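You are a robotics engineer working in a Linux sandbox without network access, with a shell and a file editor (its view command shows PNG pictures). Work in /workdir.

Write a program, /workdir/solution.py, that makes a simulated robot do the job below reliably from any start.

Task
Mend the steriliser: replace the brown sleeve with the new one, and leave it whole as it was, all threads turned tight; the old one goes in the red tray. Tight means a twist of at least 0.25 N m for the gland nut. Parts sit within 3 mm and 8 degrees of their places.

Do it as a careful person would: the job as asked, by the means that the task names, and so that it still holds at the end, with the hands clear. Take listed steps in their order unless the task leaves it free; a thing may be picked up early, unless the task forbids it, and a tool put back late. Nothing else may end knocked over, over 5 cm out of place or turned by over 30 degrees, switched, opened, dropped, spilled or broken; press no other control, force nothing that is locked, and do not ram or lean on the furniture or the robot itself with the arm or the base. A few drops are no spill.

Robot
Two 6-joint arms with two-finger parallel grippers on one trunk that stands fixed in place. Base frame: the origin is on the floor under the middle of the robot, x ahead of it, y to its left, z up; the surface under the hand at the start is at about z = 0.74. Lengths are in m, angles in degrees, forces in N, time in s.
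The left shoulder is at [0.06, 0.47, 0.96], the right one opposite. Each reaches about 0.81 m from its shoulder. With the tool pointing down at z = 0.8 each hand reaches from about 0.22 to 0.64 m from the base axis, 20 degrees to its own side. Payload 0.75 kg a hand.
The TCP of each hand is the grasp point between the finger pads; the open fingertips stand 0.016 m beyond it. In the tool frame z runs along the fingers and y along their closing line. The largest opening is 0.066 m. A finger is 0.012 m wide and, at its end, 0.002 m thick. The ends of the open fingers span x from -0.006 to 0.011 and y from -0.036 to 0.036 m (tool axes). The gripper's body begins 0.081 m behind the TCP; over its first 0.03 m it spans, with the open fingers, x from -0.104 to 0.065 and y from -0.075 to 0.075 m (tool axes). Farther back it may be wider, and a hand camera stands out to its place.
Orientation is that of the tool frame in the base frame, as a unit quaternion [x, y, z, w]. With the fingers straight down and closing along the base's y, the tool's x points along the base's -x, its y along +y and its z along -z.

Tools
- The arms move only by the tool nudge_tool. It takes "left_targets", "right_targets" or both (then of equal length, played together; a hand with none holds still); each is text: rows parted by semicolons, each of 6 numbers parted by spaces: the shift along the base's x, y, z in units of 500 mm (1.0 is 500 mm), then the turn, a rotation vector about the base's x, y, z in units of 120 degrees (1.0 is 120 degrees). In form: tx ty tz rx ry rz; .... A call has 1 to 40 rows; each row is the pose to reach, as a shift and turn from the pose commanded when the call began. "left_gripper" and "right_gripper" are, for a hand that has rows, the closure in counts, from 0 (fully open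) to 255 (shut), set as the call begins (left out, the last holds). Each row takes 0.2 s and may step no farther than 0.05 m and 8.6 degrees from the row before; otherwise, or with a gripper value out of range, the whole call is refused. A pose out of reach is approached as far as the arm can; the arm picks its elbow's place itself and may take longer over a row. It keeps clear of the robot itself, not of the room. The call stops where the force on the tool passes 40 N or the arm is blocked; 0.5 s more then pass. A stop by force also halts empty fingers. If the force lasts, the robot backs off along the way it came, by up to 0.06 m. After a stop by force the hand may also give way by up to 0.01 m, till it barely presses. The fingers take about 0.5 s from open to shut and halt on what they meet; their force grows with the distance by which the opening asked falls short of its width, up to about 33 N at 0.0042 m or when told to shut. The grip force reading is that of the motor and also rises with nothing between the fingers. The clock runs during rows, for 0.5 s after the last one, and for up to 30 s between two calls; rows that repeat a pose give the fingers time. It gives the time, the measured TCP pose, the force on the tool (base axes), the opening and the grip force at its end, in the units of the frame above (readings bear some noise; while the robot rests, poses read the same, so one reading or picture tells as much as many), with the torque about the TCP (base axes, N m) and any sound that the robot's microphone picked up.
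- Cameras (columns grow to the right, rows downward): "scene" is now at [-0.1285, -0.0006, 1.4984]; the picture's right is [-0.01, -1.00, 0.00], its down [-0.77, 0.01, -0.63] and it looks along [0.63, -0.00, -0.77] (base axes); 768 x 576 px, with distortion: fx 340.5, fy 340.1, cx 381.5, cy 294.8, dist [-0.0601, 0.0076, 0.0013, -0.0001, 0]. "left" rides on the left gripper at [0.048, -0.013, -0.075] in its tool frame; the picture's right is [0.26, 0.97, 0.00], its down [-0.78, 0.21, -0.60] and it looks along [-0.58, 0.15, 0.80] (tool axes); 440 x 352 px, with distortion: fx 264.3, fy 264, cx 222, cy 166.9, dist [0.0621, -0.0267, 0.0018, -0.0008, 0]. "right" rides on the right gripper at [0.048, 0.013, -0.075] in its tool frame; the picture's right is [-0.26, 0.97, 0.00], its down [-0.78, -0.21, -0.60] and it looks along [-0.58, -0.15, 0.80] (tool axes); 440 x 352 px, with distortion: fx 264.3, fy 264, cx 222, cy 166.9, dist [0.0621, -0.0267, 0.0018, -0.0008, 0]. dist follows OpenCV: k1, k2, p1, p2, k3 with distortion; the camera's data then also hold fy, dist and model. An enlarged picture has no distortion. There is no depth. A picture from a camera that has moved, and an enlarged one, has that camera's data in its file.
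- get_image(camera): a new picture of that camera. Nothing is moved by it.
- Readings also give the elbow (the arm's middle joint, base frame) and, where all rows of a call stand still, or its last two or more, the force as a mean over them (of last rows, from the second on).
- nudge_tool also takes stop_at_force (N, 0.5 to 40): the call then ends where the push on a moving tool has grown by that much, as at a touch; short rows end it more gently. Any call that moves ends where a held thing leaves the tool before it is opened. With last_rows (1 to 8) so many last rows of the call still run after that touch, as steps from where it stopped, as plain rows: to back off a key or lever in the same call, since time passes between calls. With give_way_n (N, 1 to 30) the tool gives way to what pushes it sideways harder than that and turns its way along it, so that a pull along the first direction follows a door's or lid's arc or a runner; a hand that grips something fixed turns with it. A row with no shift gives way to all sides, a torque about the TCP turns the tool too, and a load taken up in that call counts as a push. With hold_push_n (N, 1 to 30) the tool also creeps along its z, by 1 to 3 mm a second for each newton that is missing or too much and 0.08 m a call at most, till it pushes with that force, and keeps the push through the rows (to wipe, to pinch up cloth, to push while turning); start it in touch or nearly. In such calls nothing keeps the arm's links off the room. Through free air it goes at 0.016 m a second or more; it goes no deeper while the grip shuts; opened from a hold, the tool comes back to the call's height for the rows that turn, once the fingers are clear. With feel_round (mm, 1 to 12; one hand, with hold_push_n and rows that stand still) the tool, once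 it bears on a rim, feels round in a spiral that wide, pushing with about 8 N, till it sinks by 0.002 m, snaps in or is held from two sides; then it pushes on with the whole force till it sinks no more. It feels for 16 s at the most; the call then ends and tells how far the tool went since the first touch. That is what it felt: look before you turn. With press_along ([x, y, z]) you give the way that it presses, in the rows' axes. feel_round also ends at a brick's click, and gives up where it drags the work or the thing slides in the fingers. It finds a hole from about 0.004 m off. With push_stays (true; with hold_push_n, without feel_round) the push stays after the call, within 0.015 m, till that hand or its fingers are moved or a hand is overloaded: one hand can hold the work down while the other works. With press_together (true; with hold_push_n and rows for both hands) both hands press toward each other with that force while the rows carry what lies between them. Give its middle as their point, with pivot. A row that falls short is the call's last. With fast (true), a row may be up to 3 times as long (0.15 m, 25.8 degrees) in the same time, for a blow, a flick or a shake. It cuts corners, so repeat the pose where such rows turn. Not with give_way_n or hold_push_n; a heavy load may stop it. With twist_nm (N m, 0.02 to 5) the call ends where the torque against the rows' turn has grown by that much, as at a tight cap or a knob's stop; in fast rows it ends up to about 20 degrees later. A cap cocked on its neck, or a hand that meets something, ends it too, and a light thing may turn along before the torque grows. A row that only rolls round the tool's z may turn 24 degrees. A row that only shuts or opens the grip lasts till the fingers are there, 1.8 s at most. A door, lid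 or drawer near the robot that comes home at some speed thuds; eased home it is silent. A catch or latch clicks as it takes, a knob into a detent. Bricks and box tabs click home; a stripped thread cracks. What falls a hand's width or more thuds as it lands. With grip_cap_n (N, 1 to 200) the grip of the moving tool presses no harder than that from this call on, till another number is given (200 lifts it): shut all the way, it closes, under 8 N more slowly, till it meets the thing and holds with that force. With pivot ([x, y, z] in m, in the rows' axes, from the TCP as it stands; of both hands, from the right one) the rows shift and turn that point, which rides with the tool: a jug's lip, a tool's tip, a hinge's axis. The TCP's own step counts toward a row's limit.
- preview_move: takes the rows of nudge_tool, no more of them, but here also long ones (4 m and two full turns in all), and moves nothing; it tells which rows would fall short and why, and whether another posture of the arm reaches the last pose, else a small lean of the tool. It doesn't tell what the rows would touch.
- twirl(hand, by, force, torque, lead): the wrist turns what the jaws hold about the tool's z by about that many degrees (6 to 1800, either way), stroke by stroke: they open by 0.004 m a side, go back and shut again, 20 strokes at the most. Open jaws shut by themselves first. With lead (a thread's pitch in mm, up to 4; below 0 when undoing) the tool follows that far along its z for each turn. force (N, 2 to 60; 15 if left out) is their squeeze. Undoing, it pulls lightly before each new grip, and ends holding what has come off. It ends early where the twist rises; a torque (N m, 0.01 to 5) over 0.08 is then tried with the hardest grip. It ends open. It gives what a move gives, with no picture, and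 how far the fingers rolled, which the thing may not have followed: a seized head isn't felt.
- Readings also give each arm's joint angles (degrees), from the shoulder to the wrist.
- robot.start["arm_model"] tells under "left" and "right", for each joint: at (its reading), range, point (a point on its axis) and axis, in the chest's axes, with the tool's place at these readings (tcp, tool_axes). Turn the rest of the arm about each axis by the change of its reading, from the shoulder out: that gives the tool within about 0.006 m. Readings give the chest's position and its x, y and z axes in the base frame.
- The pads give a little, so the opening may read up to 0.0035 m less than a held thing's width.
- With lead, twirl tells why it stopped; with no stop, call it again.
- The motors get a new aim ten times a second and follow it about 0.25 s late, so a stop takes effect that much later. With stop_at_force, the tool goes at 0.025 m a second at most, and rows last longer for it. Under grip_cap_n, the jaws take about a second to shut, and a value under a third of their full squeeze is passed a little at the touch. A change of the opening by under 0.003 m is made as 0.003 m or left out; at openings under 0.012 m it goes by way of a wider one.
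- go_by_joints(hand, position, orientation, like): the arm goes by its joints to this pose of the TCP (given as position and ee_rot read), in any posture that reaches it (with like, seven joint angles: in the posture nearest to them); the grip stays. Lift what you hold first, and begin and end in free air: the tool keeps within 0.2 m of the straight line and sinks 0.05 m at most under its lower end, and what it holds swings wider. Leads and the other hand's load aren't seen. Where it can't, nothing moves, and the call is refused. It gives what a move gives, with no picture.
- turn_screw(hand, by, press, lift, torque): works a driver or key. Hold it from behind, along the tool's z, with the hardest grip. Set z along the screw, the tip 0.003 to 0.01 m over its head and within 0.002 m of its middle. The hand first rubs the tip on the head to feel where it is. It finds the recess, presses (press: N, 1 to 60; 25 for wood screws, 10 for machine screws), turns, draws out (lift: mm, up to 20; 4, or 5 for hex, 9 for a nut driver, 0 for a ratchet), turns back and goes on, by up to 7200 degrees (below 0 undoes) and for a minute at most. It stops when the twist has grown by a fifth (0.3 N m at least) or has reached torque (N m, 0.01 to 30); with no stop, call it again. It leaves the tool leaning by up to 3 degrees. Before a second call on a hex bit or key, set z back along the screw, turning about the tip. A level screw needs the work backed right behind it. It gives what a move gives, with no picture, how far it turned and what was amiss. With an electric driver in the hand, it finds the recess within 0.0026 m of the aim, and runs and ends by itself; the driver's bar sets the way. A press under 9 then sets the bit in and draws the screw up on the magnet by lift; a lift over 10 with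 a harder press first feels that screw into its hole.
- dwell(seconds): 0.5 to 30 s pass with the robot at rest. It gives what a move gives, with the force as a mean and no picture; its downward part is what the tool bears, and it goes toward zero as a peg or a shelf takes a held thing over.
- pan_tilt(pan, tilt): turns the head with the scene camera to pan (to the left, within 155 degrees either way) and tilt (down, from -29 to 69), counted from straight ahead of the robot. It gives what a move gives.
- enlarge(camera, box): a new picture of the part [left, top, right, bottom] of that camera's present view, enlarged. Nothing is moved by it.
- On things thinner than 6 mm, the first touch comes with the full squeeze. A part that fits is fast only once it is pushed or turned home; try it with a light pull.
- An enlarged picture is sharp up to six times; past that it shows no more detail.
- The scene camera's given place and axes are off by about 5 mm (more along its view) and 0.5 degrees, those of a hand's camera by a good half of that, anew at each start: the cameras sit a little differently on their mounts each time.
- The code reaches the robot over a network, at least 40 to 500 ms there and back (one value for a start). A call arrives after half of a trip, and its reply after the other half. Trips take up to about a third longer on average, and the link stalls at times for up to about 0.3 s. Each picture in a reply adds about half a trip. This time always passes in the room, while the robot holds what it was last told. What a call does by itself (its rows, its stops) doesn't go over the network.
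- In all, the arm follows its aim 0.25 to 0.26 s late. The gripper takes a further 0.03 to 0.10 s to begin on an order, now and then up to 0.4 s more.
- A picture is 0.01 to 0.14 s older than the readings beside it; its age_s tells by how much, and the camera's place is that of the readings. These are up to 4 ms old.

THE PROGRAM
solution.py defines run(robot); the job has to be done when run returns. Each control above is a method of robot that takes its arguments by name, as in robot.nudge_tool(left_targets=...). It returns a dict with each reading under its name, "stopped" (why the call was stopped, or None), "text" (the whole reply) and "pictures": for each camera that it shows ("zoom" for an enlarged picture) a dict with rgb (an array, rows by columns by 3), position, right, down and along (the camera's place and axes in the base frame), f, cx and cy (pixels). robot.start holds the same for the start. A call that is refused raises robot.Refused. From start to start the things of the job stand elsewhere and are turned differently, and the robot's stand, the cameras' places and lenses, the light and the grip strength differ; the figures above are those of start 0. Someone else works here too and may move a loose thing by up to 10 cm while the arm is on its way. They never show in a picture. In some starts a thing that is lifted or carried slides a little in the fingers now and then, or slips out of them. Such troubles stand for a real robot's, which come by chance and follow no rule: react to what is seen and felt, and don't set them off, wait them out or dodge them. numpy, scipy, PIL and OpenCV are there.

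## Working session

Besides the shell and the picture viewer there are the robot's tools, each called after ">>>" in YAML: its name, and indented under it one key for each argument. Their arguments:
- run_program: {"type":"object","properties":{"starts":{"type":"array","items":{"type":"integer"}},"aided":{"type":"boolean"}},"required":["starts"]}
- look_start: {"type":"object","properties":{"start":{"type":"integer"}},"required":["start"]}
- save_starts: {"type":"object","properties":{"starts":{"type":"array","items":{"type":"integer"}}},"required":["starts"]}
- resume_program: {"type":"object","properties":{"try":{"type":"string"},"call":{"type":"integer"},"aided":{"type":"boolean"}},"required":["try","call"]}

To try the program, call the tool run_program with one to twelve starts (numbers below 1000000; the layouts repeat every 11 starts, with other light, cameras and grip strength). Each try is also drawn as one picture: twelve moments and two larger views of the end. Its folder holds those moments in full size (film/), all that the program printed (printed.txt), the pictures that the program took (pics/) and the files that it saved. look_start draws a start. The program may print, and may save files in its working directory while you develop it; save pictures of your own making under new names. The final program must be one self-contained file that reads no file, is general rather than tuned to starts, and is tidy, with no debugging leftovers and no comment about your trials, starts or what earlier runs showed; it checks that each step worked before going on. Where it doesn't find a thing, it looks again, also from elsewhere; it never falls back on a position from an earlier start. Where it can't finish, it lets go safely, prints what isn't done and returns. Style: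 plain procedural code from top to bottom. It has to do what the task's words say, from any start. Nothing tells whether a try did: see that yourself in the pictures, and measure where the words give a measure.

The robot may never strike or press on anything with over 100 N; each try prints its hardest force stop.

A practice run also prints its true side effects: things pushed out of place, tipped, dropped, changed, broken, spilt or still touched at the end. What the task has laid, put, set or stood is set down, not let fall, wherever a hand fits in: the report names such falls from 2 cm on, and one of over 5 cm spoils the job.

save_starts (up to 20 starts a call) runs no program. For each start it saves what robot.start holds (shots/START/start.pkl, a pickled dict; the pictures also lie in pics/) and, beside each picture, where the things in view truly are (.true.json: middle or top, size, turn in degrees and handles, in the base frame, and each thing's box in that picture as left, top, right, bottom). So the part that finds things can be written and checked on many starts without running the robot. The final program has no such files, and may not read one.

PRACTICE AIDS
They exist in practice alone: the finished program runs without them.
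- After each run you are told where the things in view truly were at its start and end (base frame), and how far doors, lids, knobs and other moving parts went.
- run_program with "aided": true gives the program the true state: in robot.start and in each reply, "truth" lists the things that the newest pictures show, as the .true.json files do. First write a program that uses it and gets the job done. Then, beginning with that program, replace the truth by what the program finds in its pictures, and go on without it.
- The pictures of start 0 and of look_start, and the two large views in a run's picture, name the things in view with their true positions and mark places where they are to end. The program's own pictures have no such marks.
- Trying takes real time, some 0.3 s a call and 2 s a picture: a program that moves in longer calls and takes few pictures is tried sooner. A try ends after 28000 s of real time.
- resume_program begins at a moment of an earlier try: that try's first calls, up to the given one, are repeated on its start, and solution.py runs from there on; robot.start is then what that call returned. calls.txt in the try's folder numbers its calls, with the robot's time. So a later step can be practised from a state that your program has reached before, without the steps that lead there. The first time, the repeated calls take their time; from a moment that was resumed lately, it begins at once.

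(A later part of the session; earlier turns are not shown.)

>>> run_program:
  starts: [99,100,101,102,103,104,105,106,107,108,109]
  aided: false

```text
start 99: the program ran to its end; ended at 869 s after 490 calls; force stops 0; side effects: none; picture: runs/047_start99/film.png
truly, at the start (base frame, m): new sleeve middle [0.421, 0.11, 0.823], turned -56.0 degrees; gland nut middle [0.436, -0.04, 0.9], turned -90.0 degrees; lamp cover middle [0.436, -0.04, 0.921], turned -90.0 degrees; scrap top [0.406, -0.235, 0.754], turned -90.0 degrees; lamp chamber middle [0.436, -0.04, 0.822], turned -90.0 degrees; red tray middle [0.406, -0.235, 0.765], turned -90.0 degrees; beige work board middle [0.391, -0.04, 0.775], turned -90.0 degrees; blue water sample middle [0.396, -0.395, 0.754], turned -178.0 degrees; steriliser leaflet middle [0.696, -0.099, 0.873], turned -86.0 degrees
truly, at the end (base frame, m): new sleeve middle [0.437, -0.039, 0.842], turned -114.0 degrees; gland nut middle [0.437, -0.039, 0.9], turned -83.0 degrees; lamp cover middle [0.437, -0.039, 0.921], turned -79.0 degrees; brown sleeve middle [0.408, -0.24, 0.768], turned -97.0 degrees; scrap top [0.406, -0.235, 0.754], turned -90.0 degrees; brown sample box left front ear middle [0.309, -0.482, 0.741], turned to -0.0 degrees (shut 90.0, open 0.0); blue water sample middle [0.396, -0.395, 0.754], turned -178.0 degrees; brown sample box left side middle [0.399, -0.482, 0.741], turned to 0.0 degrees (shut 90.0, open 0.0); brown sample box inner wall middle [0.262, -0.585, 0.741], turned to 0.0 degrees (shut 90.0, open 0.0); brown sample box wall top middle [0.286, -0.585, 0.741], turned to -0.0 degrees (shut 90.0, open 0.0); brown sample box front wall middle [0.311, -0.585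, 0.741], turned to -0.0 degrees (shut 90.0, open 0.0); brown sample box middle [0.399, -0.585, 0.741], turned -90.0 degrees; red tray middle [0.406, -0.235, 0.765], turned -90.0 degrees; brown sample box left back ear middle [0.487, -0.482, 0.741], turned to 0.0 degrees (shut 90.0, open 0.0); brown sample box right front ear middle [0.309, -0.688, 0.741], turned to -0.0 degrees (shut 90.0, open 0.0)
truly, parts that move: brown sample box left front ear turns from 90 (shut) to 0 (open) degrees: -0 at the start, -0 to -0 on the way, -0 at the end; brown sample box left side turns from 90 (shut) to 0 (open) degrees: 0 at the start, 0 to 0 on the way, 0 at the end; brown sample box inner wall turns from 90 (shut) to 0 (open) degrees: 0 at the start, 0 to 0 on the way, 0 at the end; brown sample box wall top turns from 90 (shut) to 0 (open) degrees: -0 at the start, -0 to -0 on the way, -0 at the end; brown sample box front wall turns from 90 (shut) to 0 (open) degrees: -0 at the start, -0 to -0 on the way, -0 at the end; brown sample box left back ear turns from 90 (shut) to 0 (open) degrees: 0 at the start, 0 to 0 on the way, 0 at the end; brown sample box right front ear turns from 90 (shut) to 0 (open) degrees: -0 at the start, -0 to -0 on the way, -0 at the end; brown sample box back wall turns from 90 (shut) to 0 (open) degrees: -0 at the start, -0 to -0 on the way, -0 at the end
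The steriliser is mended.

start 100: the program ran to its end; ended at 794 s after 457 calls; force stops 0; side effects: none; picture: runs/047_start100/film.png
truly, at the start (base frame, m): new sleeve middle [0.548, 0.157, 0.794], turned 67.0 degrees; gland nut middle [0.386, 0.11, 0.9], turned -90.0 degrees; lamp cover middle [0.386, 0.11, 0.921], turned -90.0 degrees; scrap top [0.356, -0.085, 0.754], turned -90.0 degrees; red tray middle [0.356, -0.085, 0.765], turned -90.0 degrees; lamp chamber middle [0.386, 0.11, 0.822], turned -90.0 degrees; beige work board middle [0.341, 0.11, 0.775], turned -90.0 degrees; blue water sample middle [0.347, -0.245, 0.754], turned -178.0 degrees; brown sample box left front ear middle [0.259, -0.332, 0.741], turned to -0.0 degrees (shut 90.0, open 0.0); brown sample box left side middle [0.349, -0.332, 0.741], turned to 0.0 degrees (shut 90.0, open 0.0)
truly, at the end (base frame, m): new sleeve middle [0.387, 0.102, 0.842], turned 114.0 degrees; gland nut middle [0.386, 0.103, 0.9], turned -38.0 degrees; lamp cover middle [0.386, 0.103, 0.921], turned -92.0 degrees; brown sleeve middle [0.357, -0.088, 0.768], turned -95.0 degrees; scrap top [0.356, -0.085, 0.754], turned -90.0 degrees; brown sample box front wall middle [0.261, -0.435, 0.741], turned to -0.0 degrees (shut 90.0, open 0.0); brown sample box wall top middle [0.236, -0.435, 0.741], turned to -0.0 degrees (shut 90.0, open 0.0); brown sample box inner wall middle [0.212, -0.435, 0.741], turned to 0.0 degrees (shut 90.0, open 0.0); brown sample box right front ear middle [0.259, -0.538, 0.741], turned to -0.0 degrees (shut 90.0, open 0.0); brown sample box middle [0.349, -0.435, 0.741], turned -90.0 degrees; brown sample box left front ear middle [0.259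, -0.332, 0.741], turned to -0.0 degrees (shut 90.0, open 0.0); brown sample box right side middle [0.35, -0.538, 0.741], turned to 0.0 degrees (shut 90.0, open 0.0); brown sample box left side middle [0.349, -0.332, 0.741], turned to 0.0 degrees (shut 90.0, open 0.0); red water sample middle [0.287, -0.635, 0.754], turned 174.0 degrees; brown sample box back wall middle [0.438, -0.435, 0.741], turned to -0.0 degrees (shut 90.0, open 0.0); brown sample box right back ear middle [0.437, -0.538, 0.741], turned to 0.0 degrees (shut 90.0, open 0.0)
truly, parts that move: brown sample box left front ear turns from 90 (shut) to 0 (open) degrees: -0 at the start, -0 to -0 on the way, -0 at the end; brown sample box left side turns from 90 (shut) to 0 (open) degrees: 0 at the start, 0 to 0 on the way, 0 at the end; brown sample box front wall turns from 90 (shut) to 0 (open) degrees: -0 at the start, -0 to -0 on the way, -0 at the end; brown sample box wall top turns from 90 (shut) to 0 (open) degrees: -0 at the start, -0 to -0 on the way, -0 at the end; brown sample box inner wall turns from 90 (shut) to 0 (open) degrees: 0 at the start, 0 to 0 on the way, 0 at the end; brown sample box right front ear turns from 90 (shut) to 0 (open) degrees: -0 at the start, -0 to -0 on the way, -0 at the end; brown sample box right side turns from 90 (shut) to 0 (open) degrees: 0 at the start, 0 to 0 on the way, 0 at the end; brown sample box back wall turns from 90 (shut) to 0 (open) degrees: -0 at the start, -0 to -0 on the way, -0 at the end
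The steriliser is mended.

start 101: the program ran to its end; ended at 803 s after 449 calls; force stops 0; side effects: none; picture: runs/047_start101/film.png
truly, at the start (base frame, m): new sleeve middle [0.538, 0.267, 0.823], turned 131.0 degrees; gland nut middle [0.436, 0.16, 0.9], turned -90.0 degrees; lamp cover middle [0.436, 0.16, 0.921], turned -90.0 degrees; scrap top [0.406, -0.035, 0.754], turned -90.0 degrees; lamp chamber middle [0.436, 0.16, 0.822], turned -90.0 degrees; red tray middle [0.406, -0.035, 0.765], turned -90.0 degrees; beige work board middle [0.391, 0.16, 0.775], turned -90.0 degrees; blue water sample middle [0.396, -0.195, 0.754], turned -178.0 degrees; steriliser leaflet middle [0.706, 0.232, 0.873], turned -88.0 degrees; brown sample box left front ear middle [0.309, -0.282, 0.741], turned to -0.0 degrees (shut 90.0, open 0.0); brown sample box left side middle [0.399, -0.282, 0.741], turned to 0.0 degrees (shut 90.0, open 0.0); brown sample box left back ear middle [0.487, -0.282, 0.741], turned to 0.0 degrees (shut 90.0, open 0.0)
truly, at the end (base frame, m): new sleeve middle [0.435, 0.156, 0.842], turned 143.0 degrees; gland nut middle [0.436, 0.157, 0.9], turned 73.0 degrees; lamp cover middle [0.436, 0.157, 0.921], turned -101.0 degrees; brown sleeve middle [0.407, -0.03, 0.768], turned 83.0 degrees; scrap top [0.406, -0.035, 0.754], turned -90.0 degrees; brown sample box right front ear middle [0.309, -0.488, 0.741], turned to -0.0 degrees (shut 90.0, open 0.0); brown sample box inner wall middle [0.262, -0.385, 0.741], turned to 0.0 degrees (shut 90.0, open 0.0); brown sample box wall top middle [0.286, -0.385, 0.741], turned to -0.0 degrees (shut 90.0, open 0.0); brown sample box front wall middle [0.311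, -0.385, 0.741], turned to -0.0 degrees (shut 90.0, open 0.0); red water sample middle [0.336, -0.585, 0.754], turned 174.0 degrees; brown sample box right side middle [0.399, -0.488, 0.741], turned to 0.0 degrees (shut 90.0, open 0.0); brown sample box middle [0.399, -0.385, 0.741], turned -90.0 degrees; brown sample box left front ear middle [0.309, -0.282, 0.741], turned to -0.0 degrees (shut 90.0, open 0.0); brown sample box left side middle [0.399, -0.282, 0.741], turned to 0.0 degrees (shut 90.0, open 0.0); brown sample box right back ear middle [0.487, -0.488, 0.741], turned to 0.0 degrees (shut 90.0, open 0.0); brown sample box back wall middle [0.488, -0.385, 0.741], turned to -0.0 degrees (shut 90.0, open 0.0)
truly, parts that move: brown sample box left front ear turns from 90 (shut) to 0 (open) degrees: -0 at the start, -0 to -0 on the way, -0 at the end; brown sample box left side turns from 90 (shut) to 0 (open) degrees: 0 at the start, 0 to 0 on the way, 0 at the end; brown sample box left back ear turns from 90 (shut) to 0 (open) degrees: 0 at the start, 0 to 0 on the way, 0 at the end; brown sample box inner wall turns from 90 (shut) to 0 (open) degrees: 0 at the start, 0 to 0 on the way, 0 at the end; brown sample box right front ear turns from 90 (shut) to 0 (open) degrees: -0 at the start, -0 to -0 on the way, -0 at the end; brown sample box wall top turns from 90 (shut) to 0 (open) degrees: -0 at the start, -0 to -0 on the way, -0 at the end; brown sample box front wall turns from 90 (shut) to 0 (open) degrees: -0 at the start, -0 to -0 on the way, -0 at the end; brown sample box right side turns from 90 (shut) to 0 (open) degrees: 0 at the start, 0 to 0 on the way, 0 at the end
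The steriliser is mended.

start 102: the program ran to its end; ended at 804 s after 500 calls; force stops 0; side effects: none; picture: runs/047_start102/film.png
truly, at the start (base frame, m): new sleeve middle [0.406, 0.173, 0.823], turned 124.0 degrees; gland nut middle [0.436, 0.06, 0.9], turned -90.0 degrees; lamp cover middle [0.436, 0.06, 0.921], turned -90.0 degrees; scrap top [0.406, -0.135, 0.754], turned -90.0 degrees; lamp chamber middle [0.436, 0.06, 0.822], turned -90.0 degrees; beige work board middle [0.391, 0.06, 0.775], turned -90.0 degrees; red tray middle [0.406, -0.135, 0.765], turned -90.0 degrees; blue water sample middle [0.397, -0.295, 0.754], turned -178.0 degrees
truly, at the end (base frame, m): new sleeve middle [0.435, 0.058, 0.842], turned 85.0 degrees; gland nut middle [0.435, 0.057, 0.9], turned -86.0 degrees; lamp cover middle [0.435, 0.057, 0.921], turned -89.0 degrees; brown sleeve middle [0.406, -0.141, 0.768], turned 84.0 degrees; scrap top [0.406, -0.135, 0.754], turned -90.0 degrees; brown sample box inner wall middle [0.262, -0.485, 0.741], turned to 0.0 degrees (shut 90.0, open 0.0); brown sample box wall top middle [0.286, -0.485, 0.741], turned to -0.0 degrees (shut 90.0, open 0.0); brown sample box front wall middle [0.311, -0.485, 0.741], turned to -0.0 degrees (shut 90.0, open 0.0); brown sample box left front ear middle [0.309, -0.382, 0.741], turned to -0.0 degrees (shut 90.0, open 0.0); brown sample box middle [0.399, -0.485, 0.741], turned -90.0 degrees; brown sample box right front ear middle [0.309, -0.588, 0.741], turned to -0.0 degrees (shut 90.0, open 0.0); brown sample box left side middle [0.399, -0.382, 0.741], turned to 0.0 degrees (shut 90.0, open 0.0); blue water sample middle [0.397, -0.295, 0.754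], turned -178.0 degrees; brown sample box right side middle [0.4, -0.588, 0.741], turned to 0.0 degrees (shut 90.0, open 0.0); brown sample box back wall middle [0.488, -0.485, 0.741], turned to -0.0 degrees (shut 90.0, open 0.0); red water sample middle [0.337, -0.685, 0.754], turned 174.0 degrees
truly, parts that move: brown sample box inner wall turns from 90 (shut) to 0 (open) degrees: 0 at the start, 0 to 0 on the way, 0 at the end; brown sample box wall top turns from 90 (shut) to 0 (open) degrees: -0 at the start, -0 to -0 on the way, -0 at the end; brown sample box front wall turns from 90 (shut) to 0 (open) degrees: -0 at the start, -0 to -0 on the way, -0 at the end; brown sample box left front ear turns from 90 (shut) to 0 (open) degrees: -0 at the start, -0 to -0 on the way, -0 at the end; brown sample box left side turns from 90 (shut) to 0 (open) degrees: 0 at the start, 0 to 0 on the way, 0 at the end; brown sample box right front ear turns from 90 (shut) to 0 (open) degrees: -0 at the start, -0 to -0 on the way, -0 at the end; brown sample box right side turns from 90 (shut) to 0 (open) degrees: 0 at the start, 0 to 0 on the way, 0 at the end; brown sample box back wall turns from 90 (shut) to 0 (open) degrees: -0 at the start, -0 to -0 on the way, -0 at the end
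Trying again: the nut is not where it was
The steriliser is mended.

start 103: the program ran to its end; ended at 767 s after 452 calls; force stops 0; side effects: none; picture: runs/047_start103/film.png
truly, at the start (base frame, m): new sleeve middle [0.412, 0.214, 0.823], turned -66.0 degrees; gland nut middle [0.436, 0.06, 0.9], turned -90.0 degrees; lamp cover middle [0.436, 0.06, 0.921], turned -90.0 degrees; scrap top [0.406, -0.135, 0.754], turned -90.0 degrees; red tray middle [0.406, -0.135, 0.765], turned -90.0 degrees; lamp chamber middle [0.436, 0.06, 0.822], turned -90.0 degrees; beige work board middle [0.391, 0.06, 0.775], turned -90.0 degrees; blue water sample middle [0.396, -0.295, 0.754], turned -178.0 degrees; brown sample box left front ear middle [0.309, -0.382, 0.741], turned to -0.0 degrees (shut 90.0, open 0.0); brown sample box left side middle [0.399, -0.382, 0.741], turned to 0.0 degrees (shut 90.0, open 0.0)
truly, at the end (base frame, m): new sleeve middle [0.437, 0.056, 0.842], turned -98.0 degrees; gland nut middle [0.437, 0.057, 0.9], turned -108.0 degrees; lamp cover middle [0.437, 0.057, 0.921], turned -119.0 degrees; brown sleeve middle [0.406, -0.134, 0.767], turned 84.0 degrees; scrap top [0.406, -0.135, 0.754], turned -90.0 degrees; brown sample box inner wall middle [0.262, -0.485, 0.741], turned to 0.0 degrees (shut 90.0, open 0.0); brown sample box wall top middle [0.286, -0.485, 0.741], turned to -0.0 degrees (shut 90.0, open 0.0); brown sample box front wall middle [0.311, -0.485, 0.741], turned to -0.0 degrees (shut 90.0, open 0.0); brown sample box left front ear middle [0.309, -0.382, 0.741], turned to -0.0 degrees (shut 90.0, open 0.0); brown sample box middle [0.399, -0.485, 0.741], turned -90.0 degrees; brown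 sample box left side middle [0.399, -0.382, 0.741], turned to 0.0 degrees (shut 90.0, open 0.0); brown sample box right front ear middle [0.309, -0.588, 0.741], turned to -0.0 degrees (shut 90.0, open 0.0); blue water sample middle [0.396, -0.295, 0.754], turned -178.0 degrees; brown sample box right side middle [0.399, -0.588, 0.741], turned to 0.0 degrees (shut 90.0, open 0.0); brown sample box back wall middle [0.488, -0.485, 0.741], turned to -0.0 degrees (shut 90.0, open 0.0); brown sample box left back ear middle [0.487, -0.382, 0.741], turned to 0.0 degrees (shut 90.0, open 0.0)
truly, parts that move: brown sample box left front ear turns from 90 (shut) to 0 (open) degrees: -0 at the start, -0 to -0 on the way, -0 at the end; brown sample box left side turns from 90 (shut) to 0 (open) degrees: 0 at the start, 0 to 0 on the way, 0 at the end; brown sample box inner wall turns from 90 (shut) to 0 (open) degrees: 0 at the start, 0 to 0 on the way, 0 at the end; brown sample box wall top turns from 90 (shut) to 0 (open) degrees: -0 at the start, -0 to -0 on the way, -0 at the end; brown sample box front wall turns from 90 (shut) to 0 (open) degrees: -0 at the start, -0 to -0 on the way, -0 at the end; brown sample box right front ear turns from 90 (shut) to 0 (open) degrees: -0 at the start, -0 to -0 on the way, -0 at the end; brown sample box right side turns from 90 (shut) to 0 (open) degrees: 0 at the start, 0 to 0 on the way, 0 at the end; brown sample box back wall turns from 90 (shut) to 0 (open) degrees: -0 at the start, -0 to -0 on the way, -0 at the end
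The steriliser is mended.

start 104: the program ran to its end; ended at 1065 s after 506 calls; force stops 0; side effects: none; picture: runs/047_start104/film.png
truly, at the start (base frame, m): new sleeve middle [0.384, 0.185, 0.823], turned 47.0 degrees; gland nut middle [0.386, 0.01, 0.9], turned -90.0 degrees; lamp cover middle [0.386, 0.01, 0.921], turned -90.0 degrees; scrap top [0.356, -0.185, 0.754], turned -90.0 degrees; lamp chamber middle [0.386, 0.01, 0.822], turned -90.0 degrees; red tray middle [0.356, -0.185, 0.765], turned -90.0 degrees; beige work board middle [0.341, 0.01, 0.775], turned -90.0 degrees; blue water sample middle [0.347, -0.345, 0.754], turned -178.0 degrees; steriliser leaflet middle [0.641, 0.011, 0.873], turned -82.0 degrees
truly, at the end (base frame, m): new sleeve middle [0.378, 0.001, 0.842], turned 60.0 degrees; gland nut middle [0.378, 0.0, 0.9], turned -82.0 degrees; lamp cover middle [0.378, 0.0, 0.921], turned -88.0 degrees; brown sleeve middle [0.357, -0.185, 0.768], turned -83.0 degrees; scrap top [0.356, -0.185, 0.754], turned -90.0 degrees; brown sample box left front ear middle [0.259, -0.432, 0.741], turned to -0.0 degrees (shut 90.0, open 0.0); brown sample box left side middle [0.349, -0.432, 0.741], turned to 0.0 degrees (shut 90.0, open 0.0); brown sample box front wall middle [0.261, -0.535, 0.741], turned to -0.0 degrees (shut 90.0, open 0.0); brown sample box wall top middle [0.236, -0.535, 0.741], turned to -0.0 degrees (shut 90.0, open 0.0); blue water sample middle [0.347, -0.345, 0.754], turned -178.0 degrees; brown sample box inner wall middle [0.212, -0.535, 0.741], turned to 0.0 degrees (shut 90.0, open 0.0); brown sample box middle [0.35, -0.535, 0.741], turned -90.0 degrees; brown sample box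 left back ear middle [0.437, -0.432, 0.741], turned to 0.0 degrees (shut 90.0, open 0.0); brown sample box right front ear middle [0.259, -0.638, 0.741], turned to -0.0 degrees (shut 90.0, open 0.0); brown sample box back wall middle [0.438, -0.535, 0.741], turned to -0.0 degrees (shut 90.0, open 0.0); brown sample box right side middle [0.35, -0.638, 0.741], turned to 0.0 degrees (shut 90.0, open 0.0)
truly, parts that move: brown sample box left front ear turns from 90 (shut) to 0 (open) degrees: -0 at the start, -0 to -0 on the way, -0 at the end; brown sample box left side turns from 90 (shut) to 0 (open) degrees: 0 at the start, 0 to 0 on the way, 0 at the end; brown sample box front wall turns from 90 (shut) to 0 (open) degrees: -0 at the start, -0 to -0 on the way, -0 at the end; brown sample box wall top turns from 90 (shut) to 0 (open) degrees: -0 at the start, -0 to -0 on the way, -0 at the end; brown sample box inner wall turns from 90 (shut) to 0 (open) degrees: 0 at the start, 0 to 0 on the way, 0 at the end; brown sample box left back ear turns from 90 (shut) to 0 (open) degrees: 0 at the start, 0 to 0 on the way, 0 at the end; brown sample box back wall turns from 90 (shut) to 0 (open) degrees: -0 at the start, -0 to -0 on the way, -0 at the end; brown sample box right front ear turns from 90 (shut) to 0 (open) degrees: -0 at the start, -0 to -0 on the way, -0 at the end
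Trying again: the right hand met something
The steriliser is mended.

start 105: the program ran to its end; ended at 788 s after 481 calls; force stops 0; side effects: none; picture: runs/047_start105/film.png
truly, at the start (base frame, m): new sleeve middle [0.528, 0.211, 0.823], turned -168.0 degrees; gland nut middle [0.486, 0.11, 0.9], turned -90.0 degrees; lamp cover middle [0.486, 0.11, 0.921], turned -90.0 degrees; scrap top [0.456, -0.085, 0.754], turned -90.0 degrees; red tray middle [0.456, -0.085, 0.765], turned -90.0 degrees; lamp chamber middle [0.486, 0.11, 0.822], turned -90.0 degrees; beige work board middle [0.441, 0.11, 0.775], turned -90.0 degrees; blue water sample middle [0.446, -0.245, 0.754], turned -178.0 degrees; brown sample box left front ear middle [0.359, -0.332, 0.741], turned to -0.0 degrees (shut 90.0, open 0.0)
truly, at the end (base frame, m): new sleeve middle [0.484, 0.11, 0.842], turned 173.0 degrees; gland nut middle [0.484, 0.111, 0.9], turned -64.0 degrees; lamp cover middle [0.484, 0.111, 0.921], turned -84.0 degrees; brown sleeve middle [0.457, -0.085, 0.767], turned 83.0 degrees; scrap top [0.456, -0.085, 0.754], turned -90.0 degrees; brown sample box inner wall middle [0.312, -0.435, 0.741], turned to 0.0 degrees (shut 90.0, open 0.0); brown sample box wall top middle [0.336, -0.435, 0.741], turned to -0.0 degrees (shut 90.0, open 0.0); brown sample box front wall middle [0.361, -0.435, 0.741], turned to -0.0 degrees (shut 90.0, open 0.0); brown sample box right front ear middle [0.359, -0.538, 0.741], turned to -0.0 degrees (shut 90.0, open 0.0); brown sample box left front ear middle [0.359, -0.332, 0.741], turned to -0.0 degrees (shut 90.0, open 0.0); brown sample box middle [0.449, -0.435, 0.741], turned -90.0 degrees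; brown sample box right side middle [0.449, -0.538, 0.741], turned to 0.0 degrees (shut 90.0, open 0.0); red water sample middle [0.386, -0.635, 0.754], turned 174.0 degrees; brown sample box left side middle [0.449, -0.332, 0.741], turned to 0.0 degrees (shut 90.0, open 0.0); blue water sample middle [0.446, -0.245, 0.754], turned -178.0 degrees
truly, parts that move: brown sample box left front ear turns from 90 (shut) to 0 (open) degrees: -0 at the start, -0 to -0 on the way, -0 at the end; brown sample box inner wall turns from 90 (shut) to 0 (open) degrees: 0 at the start, 0 to 0 on the way, 0 at the end; brown sample box wall top turns from 90 (shut) to 0 (open) degrees: -0 at the start, -0 to -0 on the way, -0 at the end; brown sample box front wall turns from 90 (shut) to 0 (open) degrees: -0 at the start, -0 to -0 on the way, -0 at the end; brown sample box right front ear turns from 90 (shut) to 0 (open) degrees: -0 at the start, -0 to -0 on the way, -0 at the end; brown sample box right side turns from 90 (shut) to 0 (open) degrees: 0 at the start, 0 to 0 on the way, 0 at the end; brown sample box left side turns from 90 (shut) to 0 (open) degrees: 0 at the start, 0 to 0 on the way, 0 at the end; brown sample box back wall turns from 90 (shut) to 0 (open) degrees: -0 at the start, -0 to -0 on the way, -0 at the end
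The steriliser is mended.

start 106: the program ran to its end; ended at 818 s after 479 calls; force stops 0; side effects: none; picture: runs/047_start106/film.png
truly, at the start (base frame, m): new sleeve middle [0.536, 0.099, 0.823], turned -94.0 degrees; gland nut middle [0.436, 0.11, 0.9], turned -90.0 degrees; lamp cover middle [0.436, 0.11, 0.921], turned -90.0 degrees; scrap top [0.406, -0.085, 0.754], turned -90.0 degrees; red tray middle [0.406, -0.085, 0.765], turned -90.0 degrees; lamp chamber middle [0.436, 0.11, 0.822], turned -90.0 degrees; beige work board middle [0.391, 0.11, 0.775], turned -90.0 degrees; steriliser leaflet middle [0.684, 0.183, 0.873], turned -89.0 degrees; blue water sample middle [0.397, -0.245, 0.754], turned -178.0 degrees; brown sample box left front ear middle [0.309, -0.332, 0.741], turned to -0.0 degrees (shut 90.0, open 0.0); brown sample box left side middle [0.399, -0.332, 0.741], turned to 0.0 degrees (shut 90.0, open 0.0)
truly, at the end (base frame, m): new sleeve middle [0.434, 0.107, 0.842], turned -100.0 degrees; gland nut middle [0.434, 0.107, 0.9], turned 163.0 degrees; lamp cover middle [0.434, 0.107, 0.921], turned -101.0 degrees; brown sleeve middle [0.405, -0.088, 0.768], turned -82.0 degrees; scrap top [0.406, -0.085, 0.754], turned -90.0 degrees; brown sample box inner wall middle [0.262, -0.435, 0.741], turned to 0.0 degrees (shut 90.0, open 0.0); brown sample box wall top middle [0.286, -0.435, 0.741], turned to -0.0 degrees (shut 90.0, open 0.0); brown sample box front wall middle [0.311, -0.435, 0.741], turned to -0.0 degrees (shut 90.0, open 0.0); brown sample box right front ear middle [0.309, -0.538, 0.741], turned to -0.0 degrees (shut 90.0, open 0.0); brown sample box left front ear middle [0.309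, -0.332, 0.741], turned to -0.0 degrees (shut 90.0, open 0.0); brown sample box middle [0.399, -0.435, 0.741], turned -90.0 degrees; brown sample box right side middle [0.4, -0.538, 0.741], turned to 0.0 degrees (shut 90.0, open 0.0); brown sample box left side middle [0.399, -0.332, 0.741], turned to 0.0 degrees (shut 90.0, open 0.0); red water sample middle [0.337, -0.635, 0.754], turned 174.0 degrees; blue water sample middle [0.397, -0.245, 0.754], turned -178.0 degrees; brown sample box back wall middle [0.488, -0.435, 0.741], turned to -0.0 degrees (shut 90.0, open 0.0)
truly, parts that move: brown sample box left front ear turns from 90 (shut) to 0 (open) degrees: -0 at the start, -0 to -0 on the way, -0 at the end; brown sample box left side turns from 90 (shut) to 0 (open) degrees: 0 at the start, 0 to 0 on the way, 0 at the end; brown sample box inner wall turns from 90 (shut) to 0 (open) degrees: 0 at the start, 0 to 0 on the way, 0 at the end; brown sample box wall top turns from 90 (shut) to 0 (open) degrees: -0 at the start, -0 to -0 on the way, -0 at the end; brown sample box front wall turns from 90 (shut) to 0 (open) degrees: -0 at the start, -0 to -0 on the way, -0 at the end; brown sample box right front ear turns from 90 (shut) to 0 (open) degrees: -0 at the start, -0 to -0 on the way, -0 at the end; brown sample box right side turns from 90 (shut) to 0 (open) degrees: 0 at the start, 0 to 0 on the way, 0 at the end; brown sample box back wall turns from 90 (shut) to 0 (open) degrees: -0 at the start, -0 to -0 on the way, -0 at the end
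Trying again: the nut is not where it was
The steriliser is mended.

start 107: the program ran to its end; ended at 780 s after 474 calls; force stops 0; side effects: none; picture: runs/047_start107/film.png
truly, at the start (base frame, m): new sleeve middle [0.453, 0.202, 0.823], turned -141.0 degrees; gland nut middle [0.436, -0.04, 0.9], turned -90.0 degrees; lamp cover middle [0.436, -0.04, 0.921], turned -90.0 degrees; scrap top [0.406, -0.235, 0.754], turned -90.0 degrees; lamp chamber middle [0.436, -0.04, 0.822], turned -90.0 degrees; beige work board middle [0.391, -0.04, 0.775], turned -90.0 degrees; red tray middle [0.406, -0.235, 0.765], turned -90.0 degrees; blue water sample middle [0.396, -0.395, 0.754], turned -178.0 degrees
truly, at the end (base frame, m): new sleeve middle [0.438, -0.04, 0.842], turned -123.0 degrees; gland nut middle [0.439, -0.041, 0.9], turned -134.0 degrees; lamp cover middle [0.439, -0.041, 0.921], turned -102.0 degrees; brown sleeve middle [0.405, -0.24, 0.768], turned -97.0 degrees; scrap top [0.406, -0.235, 0.754], turned -90.0 degrees; brown sample box left front ear middle [0.309, -0.482, 0.741], turned to -0.0 degrees (shut 90.0, open 0.0); blue water sample middle [0.396, -0.395, 0.754], turned -178.0 degrees; brown sample box left side middle [0.399, -0.482, 0.741], turned to 0.0 degrees (shut 90.0, open 0.0); brown sample box wall top middle [0.286, -0.585, 0.741], turned to -0.0 degrees (shut 90.0, open 0.0); brown sample box inner wall middle [0.262, -0.585, 0.741], turned to 0.0 degrees (shut 90.0, open 0.0); brown sample box front wall middle [0.311, -0.585, 0.741], turned to -0.0 degrees (shut 90.0, open 0.0); brown sample box middle [0.399, -0.585, 0.741], turned -90.0 degrees; red tray middle [0.406, -0.235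, 0.765], turned -90.0 degrees; brown sample box left back ear middle [0.487, -0.482, 0.741], turned to 0.0 degrees (shut 90.0, open 0.0); brown sample box right front ear middle [0.309, -0.688, 0.741], turned to -0.0 degrees (shut 90.0, open 0.0); brown sample box back wall middle [0.488, -0.585, 0.741], turned to -0.0 degrees (shut 90.0, open 0.0)
truly, parts that move: brown sample box left front ear turns from 90 (shut) to 0 (open) degrees: -0 at the start, -0 to -0 on the way, -0 at the end; brown sample box left side turns from 90 (shut) to 0 (open) degrees: 0 at the start, 0 to 0 on the way, 0 at the end; brown sample box inner wall turns from 90 (shut) to 0 (open) degrees: 0 at the start, 0 to 0 on the way, 0 at the end; brown sample box wall top turns from 90 (shut) to 0 (open) degrees: -0 at the start, -0 to -0 on the way, -0 at the end; brown sample box front wall turns from 90 (shut) to 0 (open) degrees: -0 at the start, -0 to -0 on the way, -0 at the end; brown sample box left back ear turns from 90 (shut) to 0 (open) degrees: 0 at the start, 0 to 0 on the way, 0 at the end; brown sample box right front ear turns from 90 (shut) to 0 (open) degrees: -0 at the start, -0 to -0 on the way, -0 at the end; brown sample box back wall turns from 90 (shut) to 0 (open) degrees: -0 at the start, -0 to -0 on the way, -0 at the end
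The steriliser is mended.

start 108: the program ran to its end; ended at 985 s after 473 calls; force stops 0; side effects: none; picture: runs/047_start108/film.png
truly, at the start (base frame, m): new sleeve middle [0.3, -0.035, 0.823], turned -90.0 degrees; gland nut middle [0.386, 0.01, 0.9], turned -90.0 degrees; lamp cover middle [0.386, 0.01, 0.921], turned -90.0 degrees; scrap top [0.356, -0.185, 0.754], turned -90.0 degrees; lamp chamber middle [0.386, 0.01, 0.822], turned -90.0 degrees; beige work board middle [0.341, 0.01, 0.775], turned -90.0 degrees; red tray middle [0.356, -0.185, 0.765], turned -90.0 degrees; steriliser leaflet middle [0.641, 0.082, 0.873], turned -100.0 degrees; blue water sample middle [0.346, -0.345, 0.754], turned -178.0 degrees
truly, at the end (base frame, m): new sleeve middle [0.384, 0.01, 0.842], turned -92.0 degrees; gland nut middle [0.384, 0.011, 0.9], turned -176.0 degrees; lamp cover middle [0.384, 0.011, 0.921], turned -84.0 degrees; brown sleeve middle [0.359, -0.188, 0.768], turned -83.0 degrees; scrap top [0.356, -0.185, 0.754], turned -90.0 degrees; brown sample box left front ear middle [0.259, -0.432, 0.741], turned to -0.0 degrees (shut 90.0, open 0.0); blue water sample middle [0.346, -0.345, 0.754], turned -178.0 degrees; brown sample box left side middle [0.349, -0.432, 0.741], turned to 0.0 degrees (shut 90.0, open 0.0); brown sample box front wall middle [0.261, -0.535, 0.741], turned to -0.0 degrees (shut 90.0, open 0.0); brown sample box wall top middle [0.236, -0.535, 0.741], turned to -0.0 degrees (shut 90.0, open 0.0); brown sample box inner wall middle [0.212, -0.535, 0.741], turned to 0.0 degrees (shut 90.0, open 0.0); brown sample box middle [0.349, -0.535, 0.741], turned -90.0 degrees; brown sample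 box left back ear middle [0.437, -0.432, 0.741], turned to 0.0 degrees (shut 90.0, open 0.0); brown sample box back wall middle [0.438, -0.535, 0.741], turned to -0.0 degrees (shut 90.0, open 0.0); brown sample box right front ear middle [0.259, -0.638, 0.741], turned to -0.0 degrees (shut 90.0, open 0.0); brown sample box right side middle [0.349, -0.638, 0.741], turned to 0.0 degrees (shut 90.0, open 0.0)
truly, parts that move: brown sample box left front ear turns from 90 (shut) to 0 (open) degrees: -0 at the start, -0 to -0 on the way, -0 at the end; brown sample box left side turns from 90 (shut) to 0 (open) degrees: 0 at the start, 0 to 0 on the way, 0 at the end; brown sample box front wall turns from 90 (shut) to 0 (open) degrees: -0 at the start, -0 to -0 on the way, -0 at the end; brown sample box wall top turns from 90 (shut) to 0 (open) degrees: -0 at the start, -0 to -0 on the way, -0 at the end; brown sample box inner wall turns from 90 (shut) to 0 (open) degrees: 0 at the start, 0 to 0 on the way, 0 at the end; brown sample box left back ear turns from 90 (shut) to 0 (open) degrees: 0 at the start, 0 to 0 on the way, 0 at the end; brown sample box back wall turns from 90 (shut) to 0 (open) degrees: -0 at the start, -0 to -0 on the way, -0 at the end; brown sample box right front ear turns from 90 (shut) to 0 (open) degrees: -0 at the start, -0 to -0 on the way, -0 at the end
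The steriliser is mended.

start 109: the program ran to its end; ended at 841 s after 473 calls; force stops 0; side effects: none; picture: runs/047_start109/film.png
truly, at the start (base frame, m): new sleeve middle [0.339, 0.062, 0.823], turned 97.0 degrees; gland nut middle [0.436, 0.06, 0.9], turned -90.0 degrees; lamp cover middle [0.436, 0.06, 0.921], turned -90.0 degrees; scrap top [0.406, -0.135, 0.754], turned -90.0 degrees; red tray middle [0.406, -0.135, 0.765], turned -90.0 degrees; lamp chamber middle [0.436, 0.06, 0.822], turned -90.0 degrees; beige work board middle [0.391, 0.06, 0.775], turned -90.0 degrees; blue water sample middle [0.397, -0.295, 0.754], turned -178.0 degrees; brown sample box left front ear middle [0.309, -0.382, 0.741], turned to -0.0 degrees (shut 90.0, open 0.0)
truly, at the end (base frame, m): new sleeve middle [0.435, 0.06, 0.842], turned 85.0 degrees; gland nut middle [0.435, 0.06, 0.9], turned -87.0 degrees; lamp cover middle [0.435, 0.06, 0.921], turned -83.0 degrees; brown sleeve middle [0.402, -0.134, 0.768], turned -82.0 degrees; scrap top [0.406, -0.135, 0.754], turned -90.0 degrees; brown sample box inner wall middle [0.262, -0.485, 0.741], turned to 0.0 degrees (shut 90.0, open 0.0); brown sample box wall top middle [0.286, -0.485, 0.741], turned to -0.0 degrees (shut 90.0, open 0.0); brown sample box front wall middle [0.311, -0.485, 0.741], turned to -0.0 degrees (shut 90.0, open 0.0); brown sample box left front ear middle [0.309, -0.382, 0.741], turned to -0.0 degrees (shut 90.0, open 0.0); brown sample box middle [0.399, -0.485, 0.741], turned -90.0 degrees; brown sample box left side middle [0.399, -0.382, 0.741], turned to 0.0 degrees (shut 90.0, open 0.0); brown sample box right front ear middle [0.309, -0.588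, 0.741], turned to -0.0 degrees (shut 90.0, open 0.0); blue water sample middle [0.397, -0.295, 0.754], turned -178.0 degrees; brown sample box right side middle [0.4, -0.588, 0.741], turned to 0.0 degrees (shut 90.0, open 0.0); brown sample box back wall middle [0.488, -0.485, 0.741], turned to -0.0 degrees (shut 90.0, open 0.0); brown sample box left back ear middle [0.487, -0.382, 0.741], turned to 0.0 degrees (shut 90.0, open 0.0)
truly, parts that move: brown sample box left front ear turns from 90 (shut) to 0 (open) degrees: -0 at the start, -0 to -0 on the way, -0 at the end; brown sample box inner wall turns from 90 (shut) to 0 (open) degrees: 0 at the start, 0 to 0 on the way, 0 at the end; brown sample box wall top turns from 90 (shut) to 0 (open) degrees: -0 at the start, -0 to -0 on the way, -0 at the end; brown sample box front wall turns from 90 (shut) to 0 (open) degrees: -0 at the start, -0 to -0 on the way, -0 at the end; brown sample box left side turns from 90 (shut) to 0 (open) degrees: 0 at the start, 0 to 0 on the way, 0 at the end; brown sample box right front ear turns from 90 (shut) to 0 (open) degrees: -0 at the start, -0 to -0 on the way, -0 at the end; brown sample box right side turns from 90 (shut) to 0 (open) degrees: 0 at the start, 0 to 0 on the way, 0 at the end; brown sample box back wall turns from 90 (shut) to 0 (open) degrees: -0 at the start, -0 to -0 on the way, -0 at the end
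The steriliser is mended.
```

```bash
cd /workdir && cmp solution.py bak/final_047.py && echo same && wc solution.py && ls runs | tail -12 && cat runs/047_start104/printed.txt | tail -30
```

```text
same
 1902 10427 82074 solution.py
046_start97
047_start100
047_start101
047_start102
047_start103
047_start104
047_start105
047_start106
047_start107
047_start108
047_start109
047_start99
Trying again: the right hand met something
The steriliser is mended.
```

View /workdir/runs/047_start104/film.png

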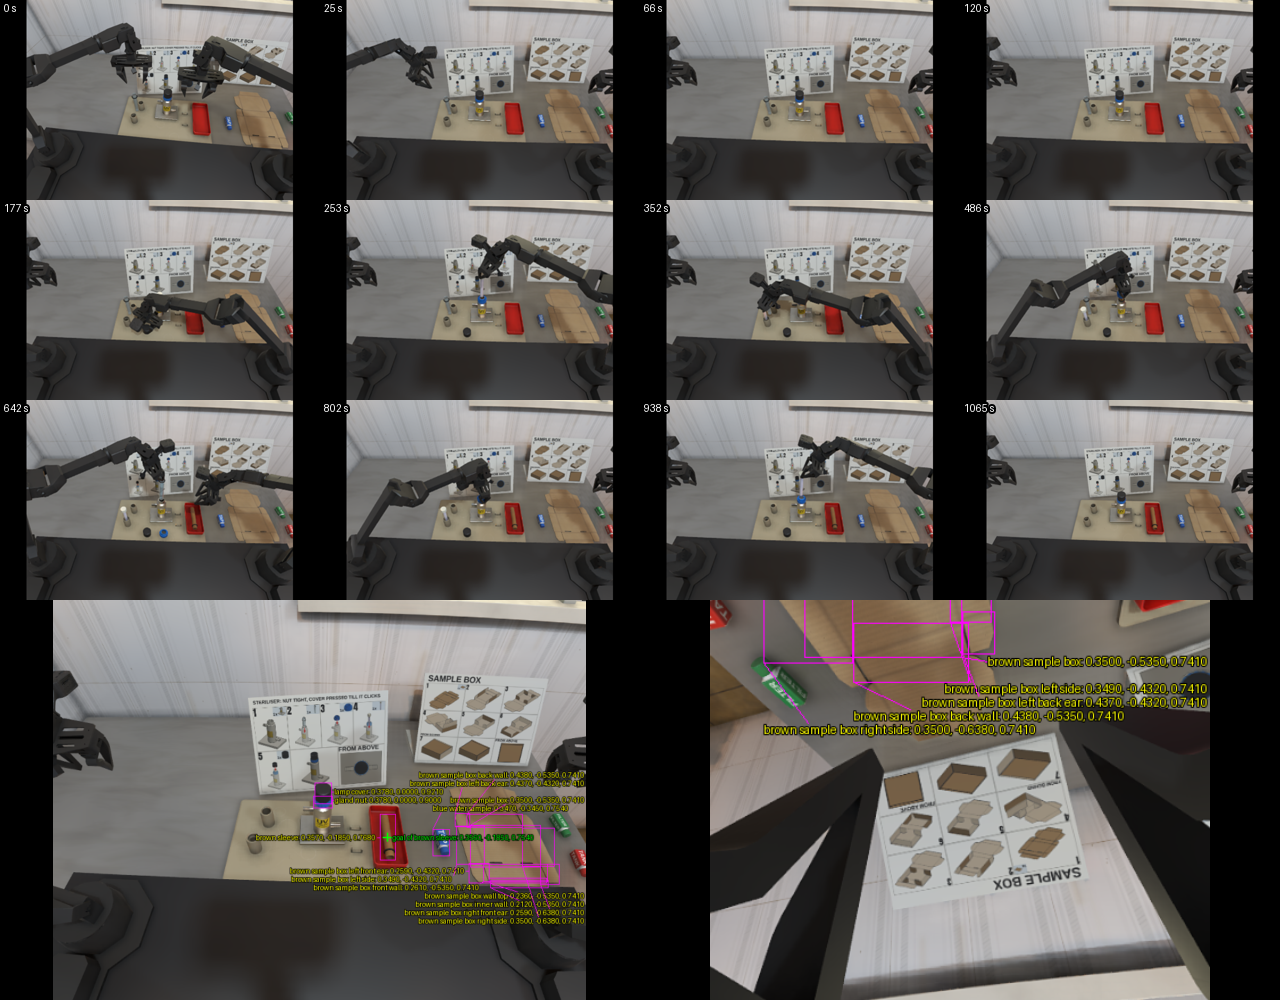

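```bash
cd /workdir && ls runs/047_start104 && wc -l runs/047_start104/calls.txt && grep -n -i -E "stop|block|met|touch" runs/047_start104/calls.txt | cut -c1-260 | head -40; grep -n "met something" solution.py
```

```text
calls.txt
film
film.png
pics
printed.txt
solution.py
506 runs/047_start104/calls.txt
1529:        raise Trouble("the %s hand met something" % hand)
```

```bash
cd /workdir && cut -c1-200 runs/047_start104/calls.txt | head -30; for d in runs/047_start*; do echo "$d: $(tr '\n' '|' < $d/printed.txt)"; done
```

```text
1 1.0 s go_by_joints
2 4.8 s nudge_tool
3 5.9 s go_by_joints
4 10.0 s nudge_tool
5 11.5 s pan_tilt
6 11.9 s get_image
7 14.4 s pan_tilt
8 14.8 s get_image
9 15.4 s enlarge
10 15.9 s enlarge
11 20.1 s nudge_tool
12 20.4 s get_image
13 25.2 s nudge_tool
14 25.6 s get_image
15 30.0 s nudge_tool
16 30.4 s get_image
17 34.9 s nudge_tool
18 35.3 s get_image
19 39.8 s nudge_tool
20 40.2 s get_image
21 44.7 s nudge_tool
22 45.1 s get_image
23 52.2 s nudge_tool
24 52.5 s get_image
25 58.1 s nudge_tool
26 58.6 s get_image
27 65.8 s nudge_tool
28 70.1 s nudge_tool
29 70.4 s get_image
30 75.0 s nudge_tool
runs/047_start100: The steriliser is mended.|
runs/047_start101: The steriliser is mended.|
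runs/047_start102: Trying again: the nut is not where it was|The steriliser is mended.|
runs/047_start103: The steriliser is mended.|
runs/047_start104: Trying again: the right hand met something|The steriliser is mended.|
runs/047_start105: The steriliser is mended.|
runs/047_start106: Trying again: the nut is not where it was|The steriliser is mended.|
runs/047_start107: The steriliser is mended.|
runs/047_start108: The steriliser is mended.|
runs/047_start109: The steriliser is mended.|
runs/047_start99: The steriliser is mended.|
```

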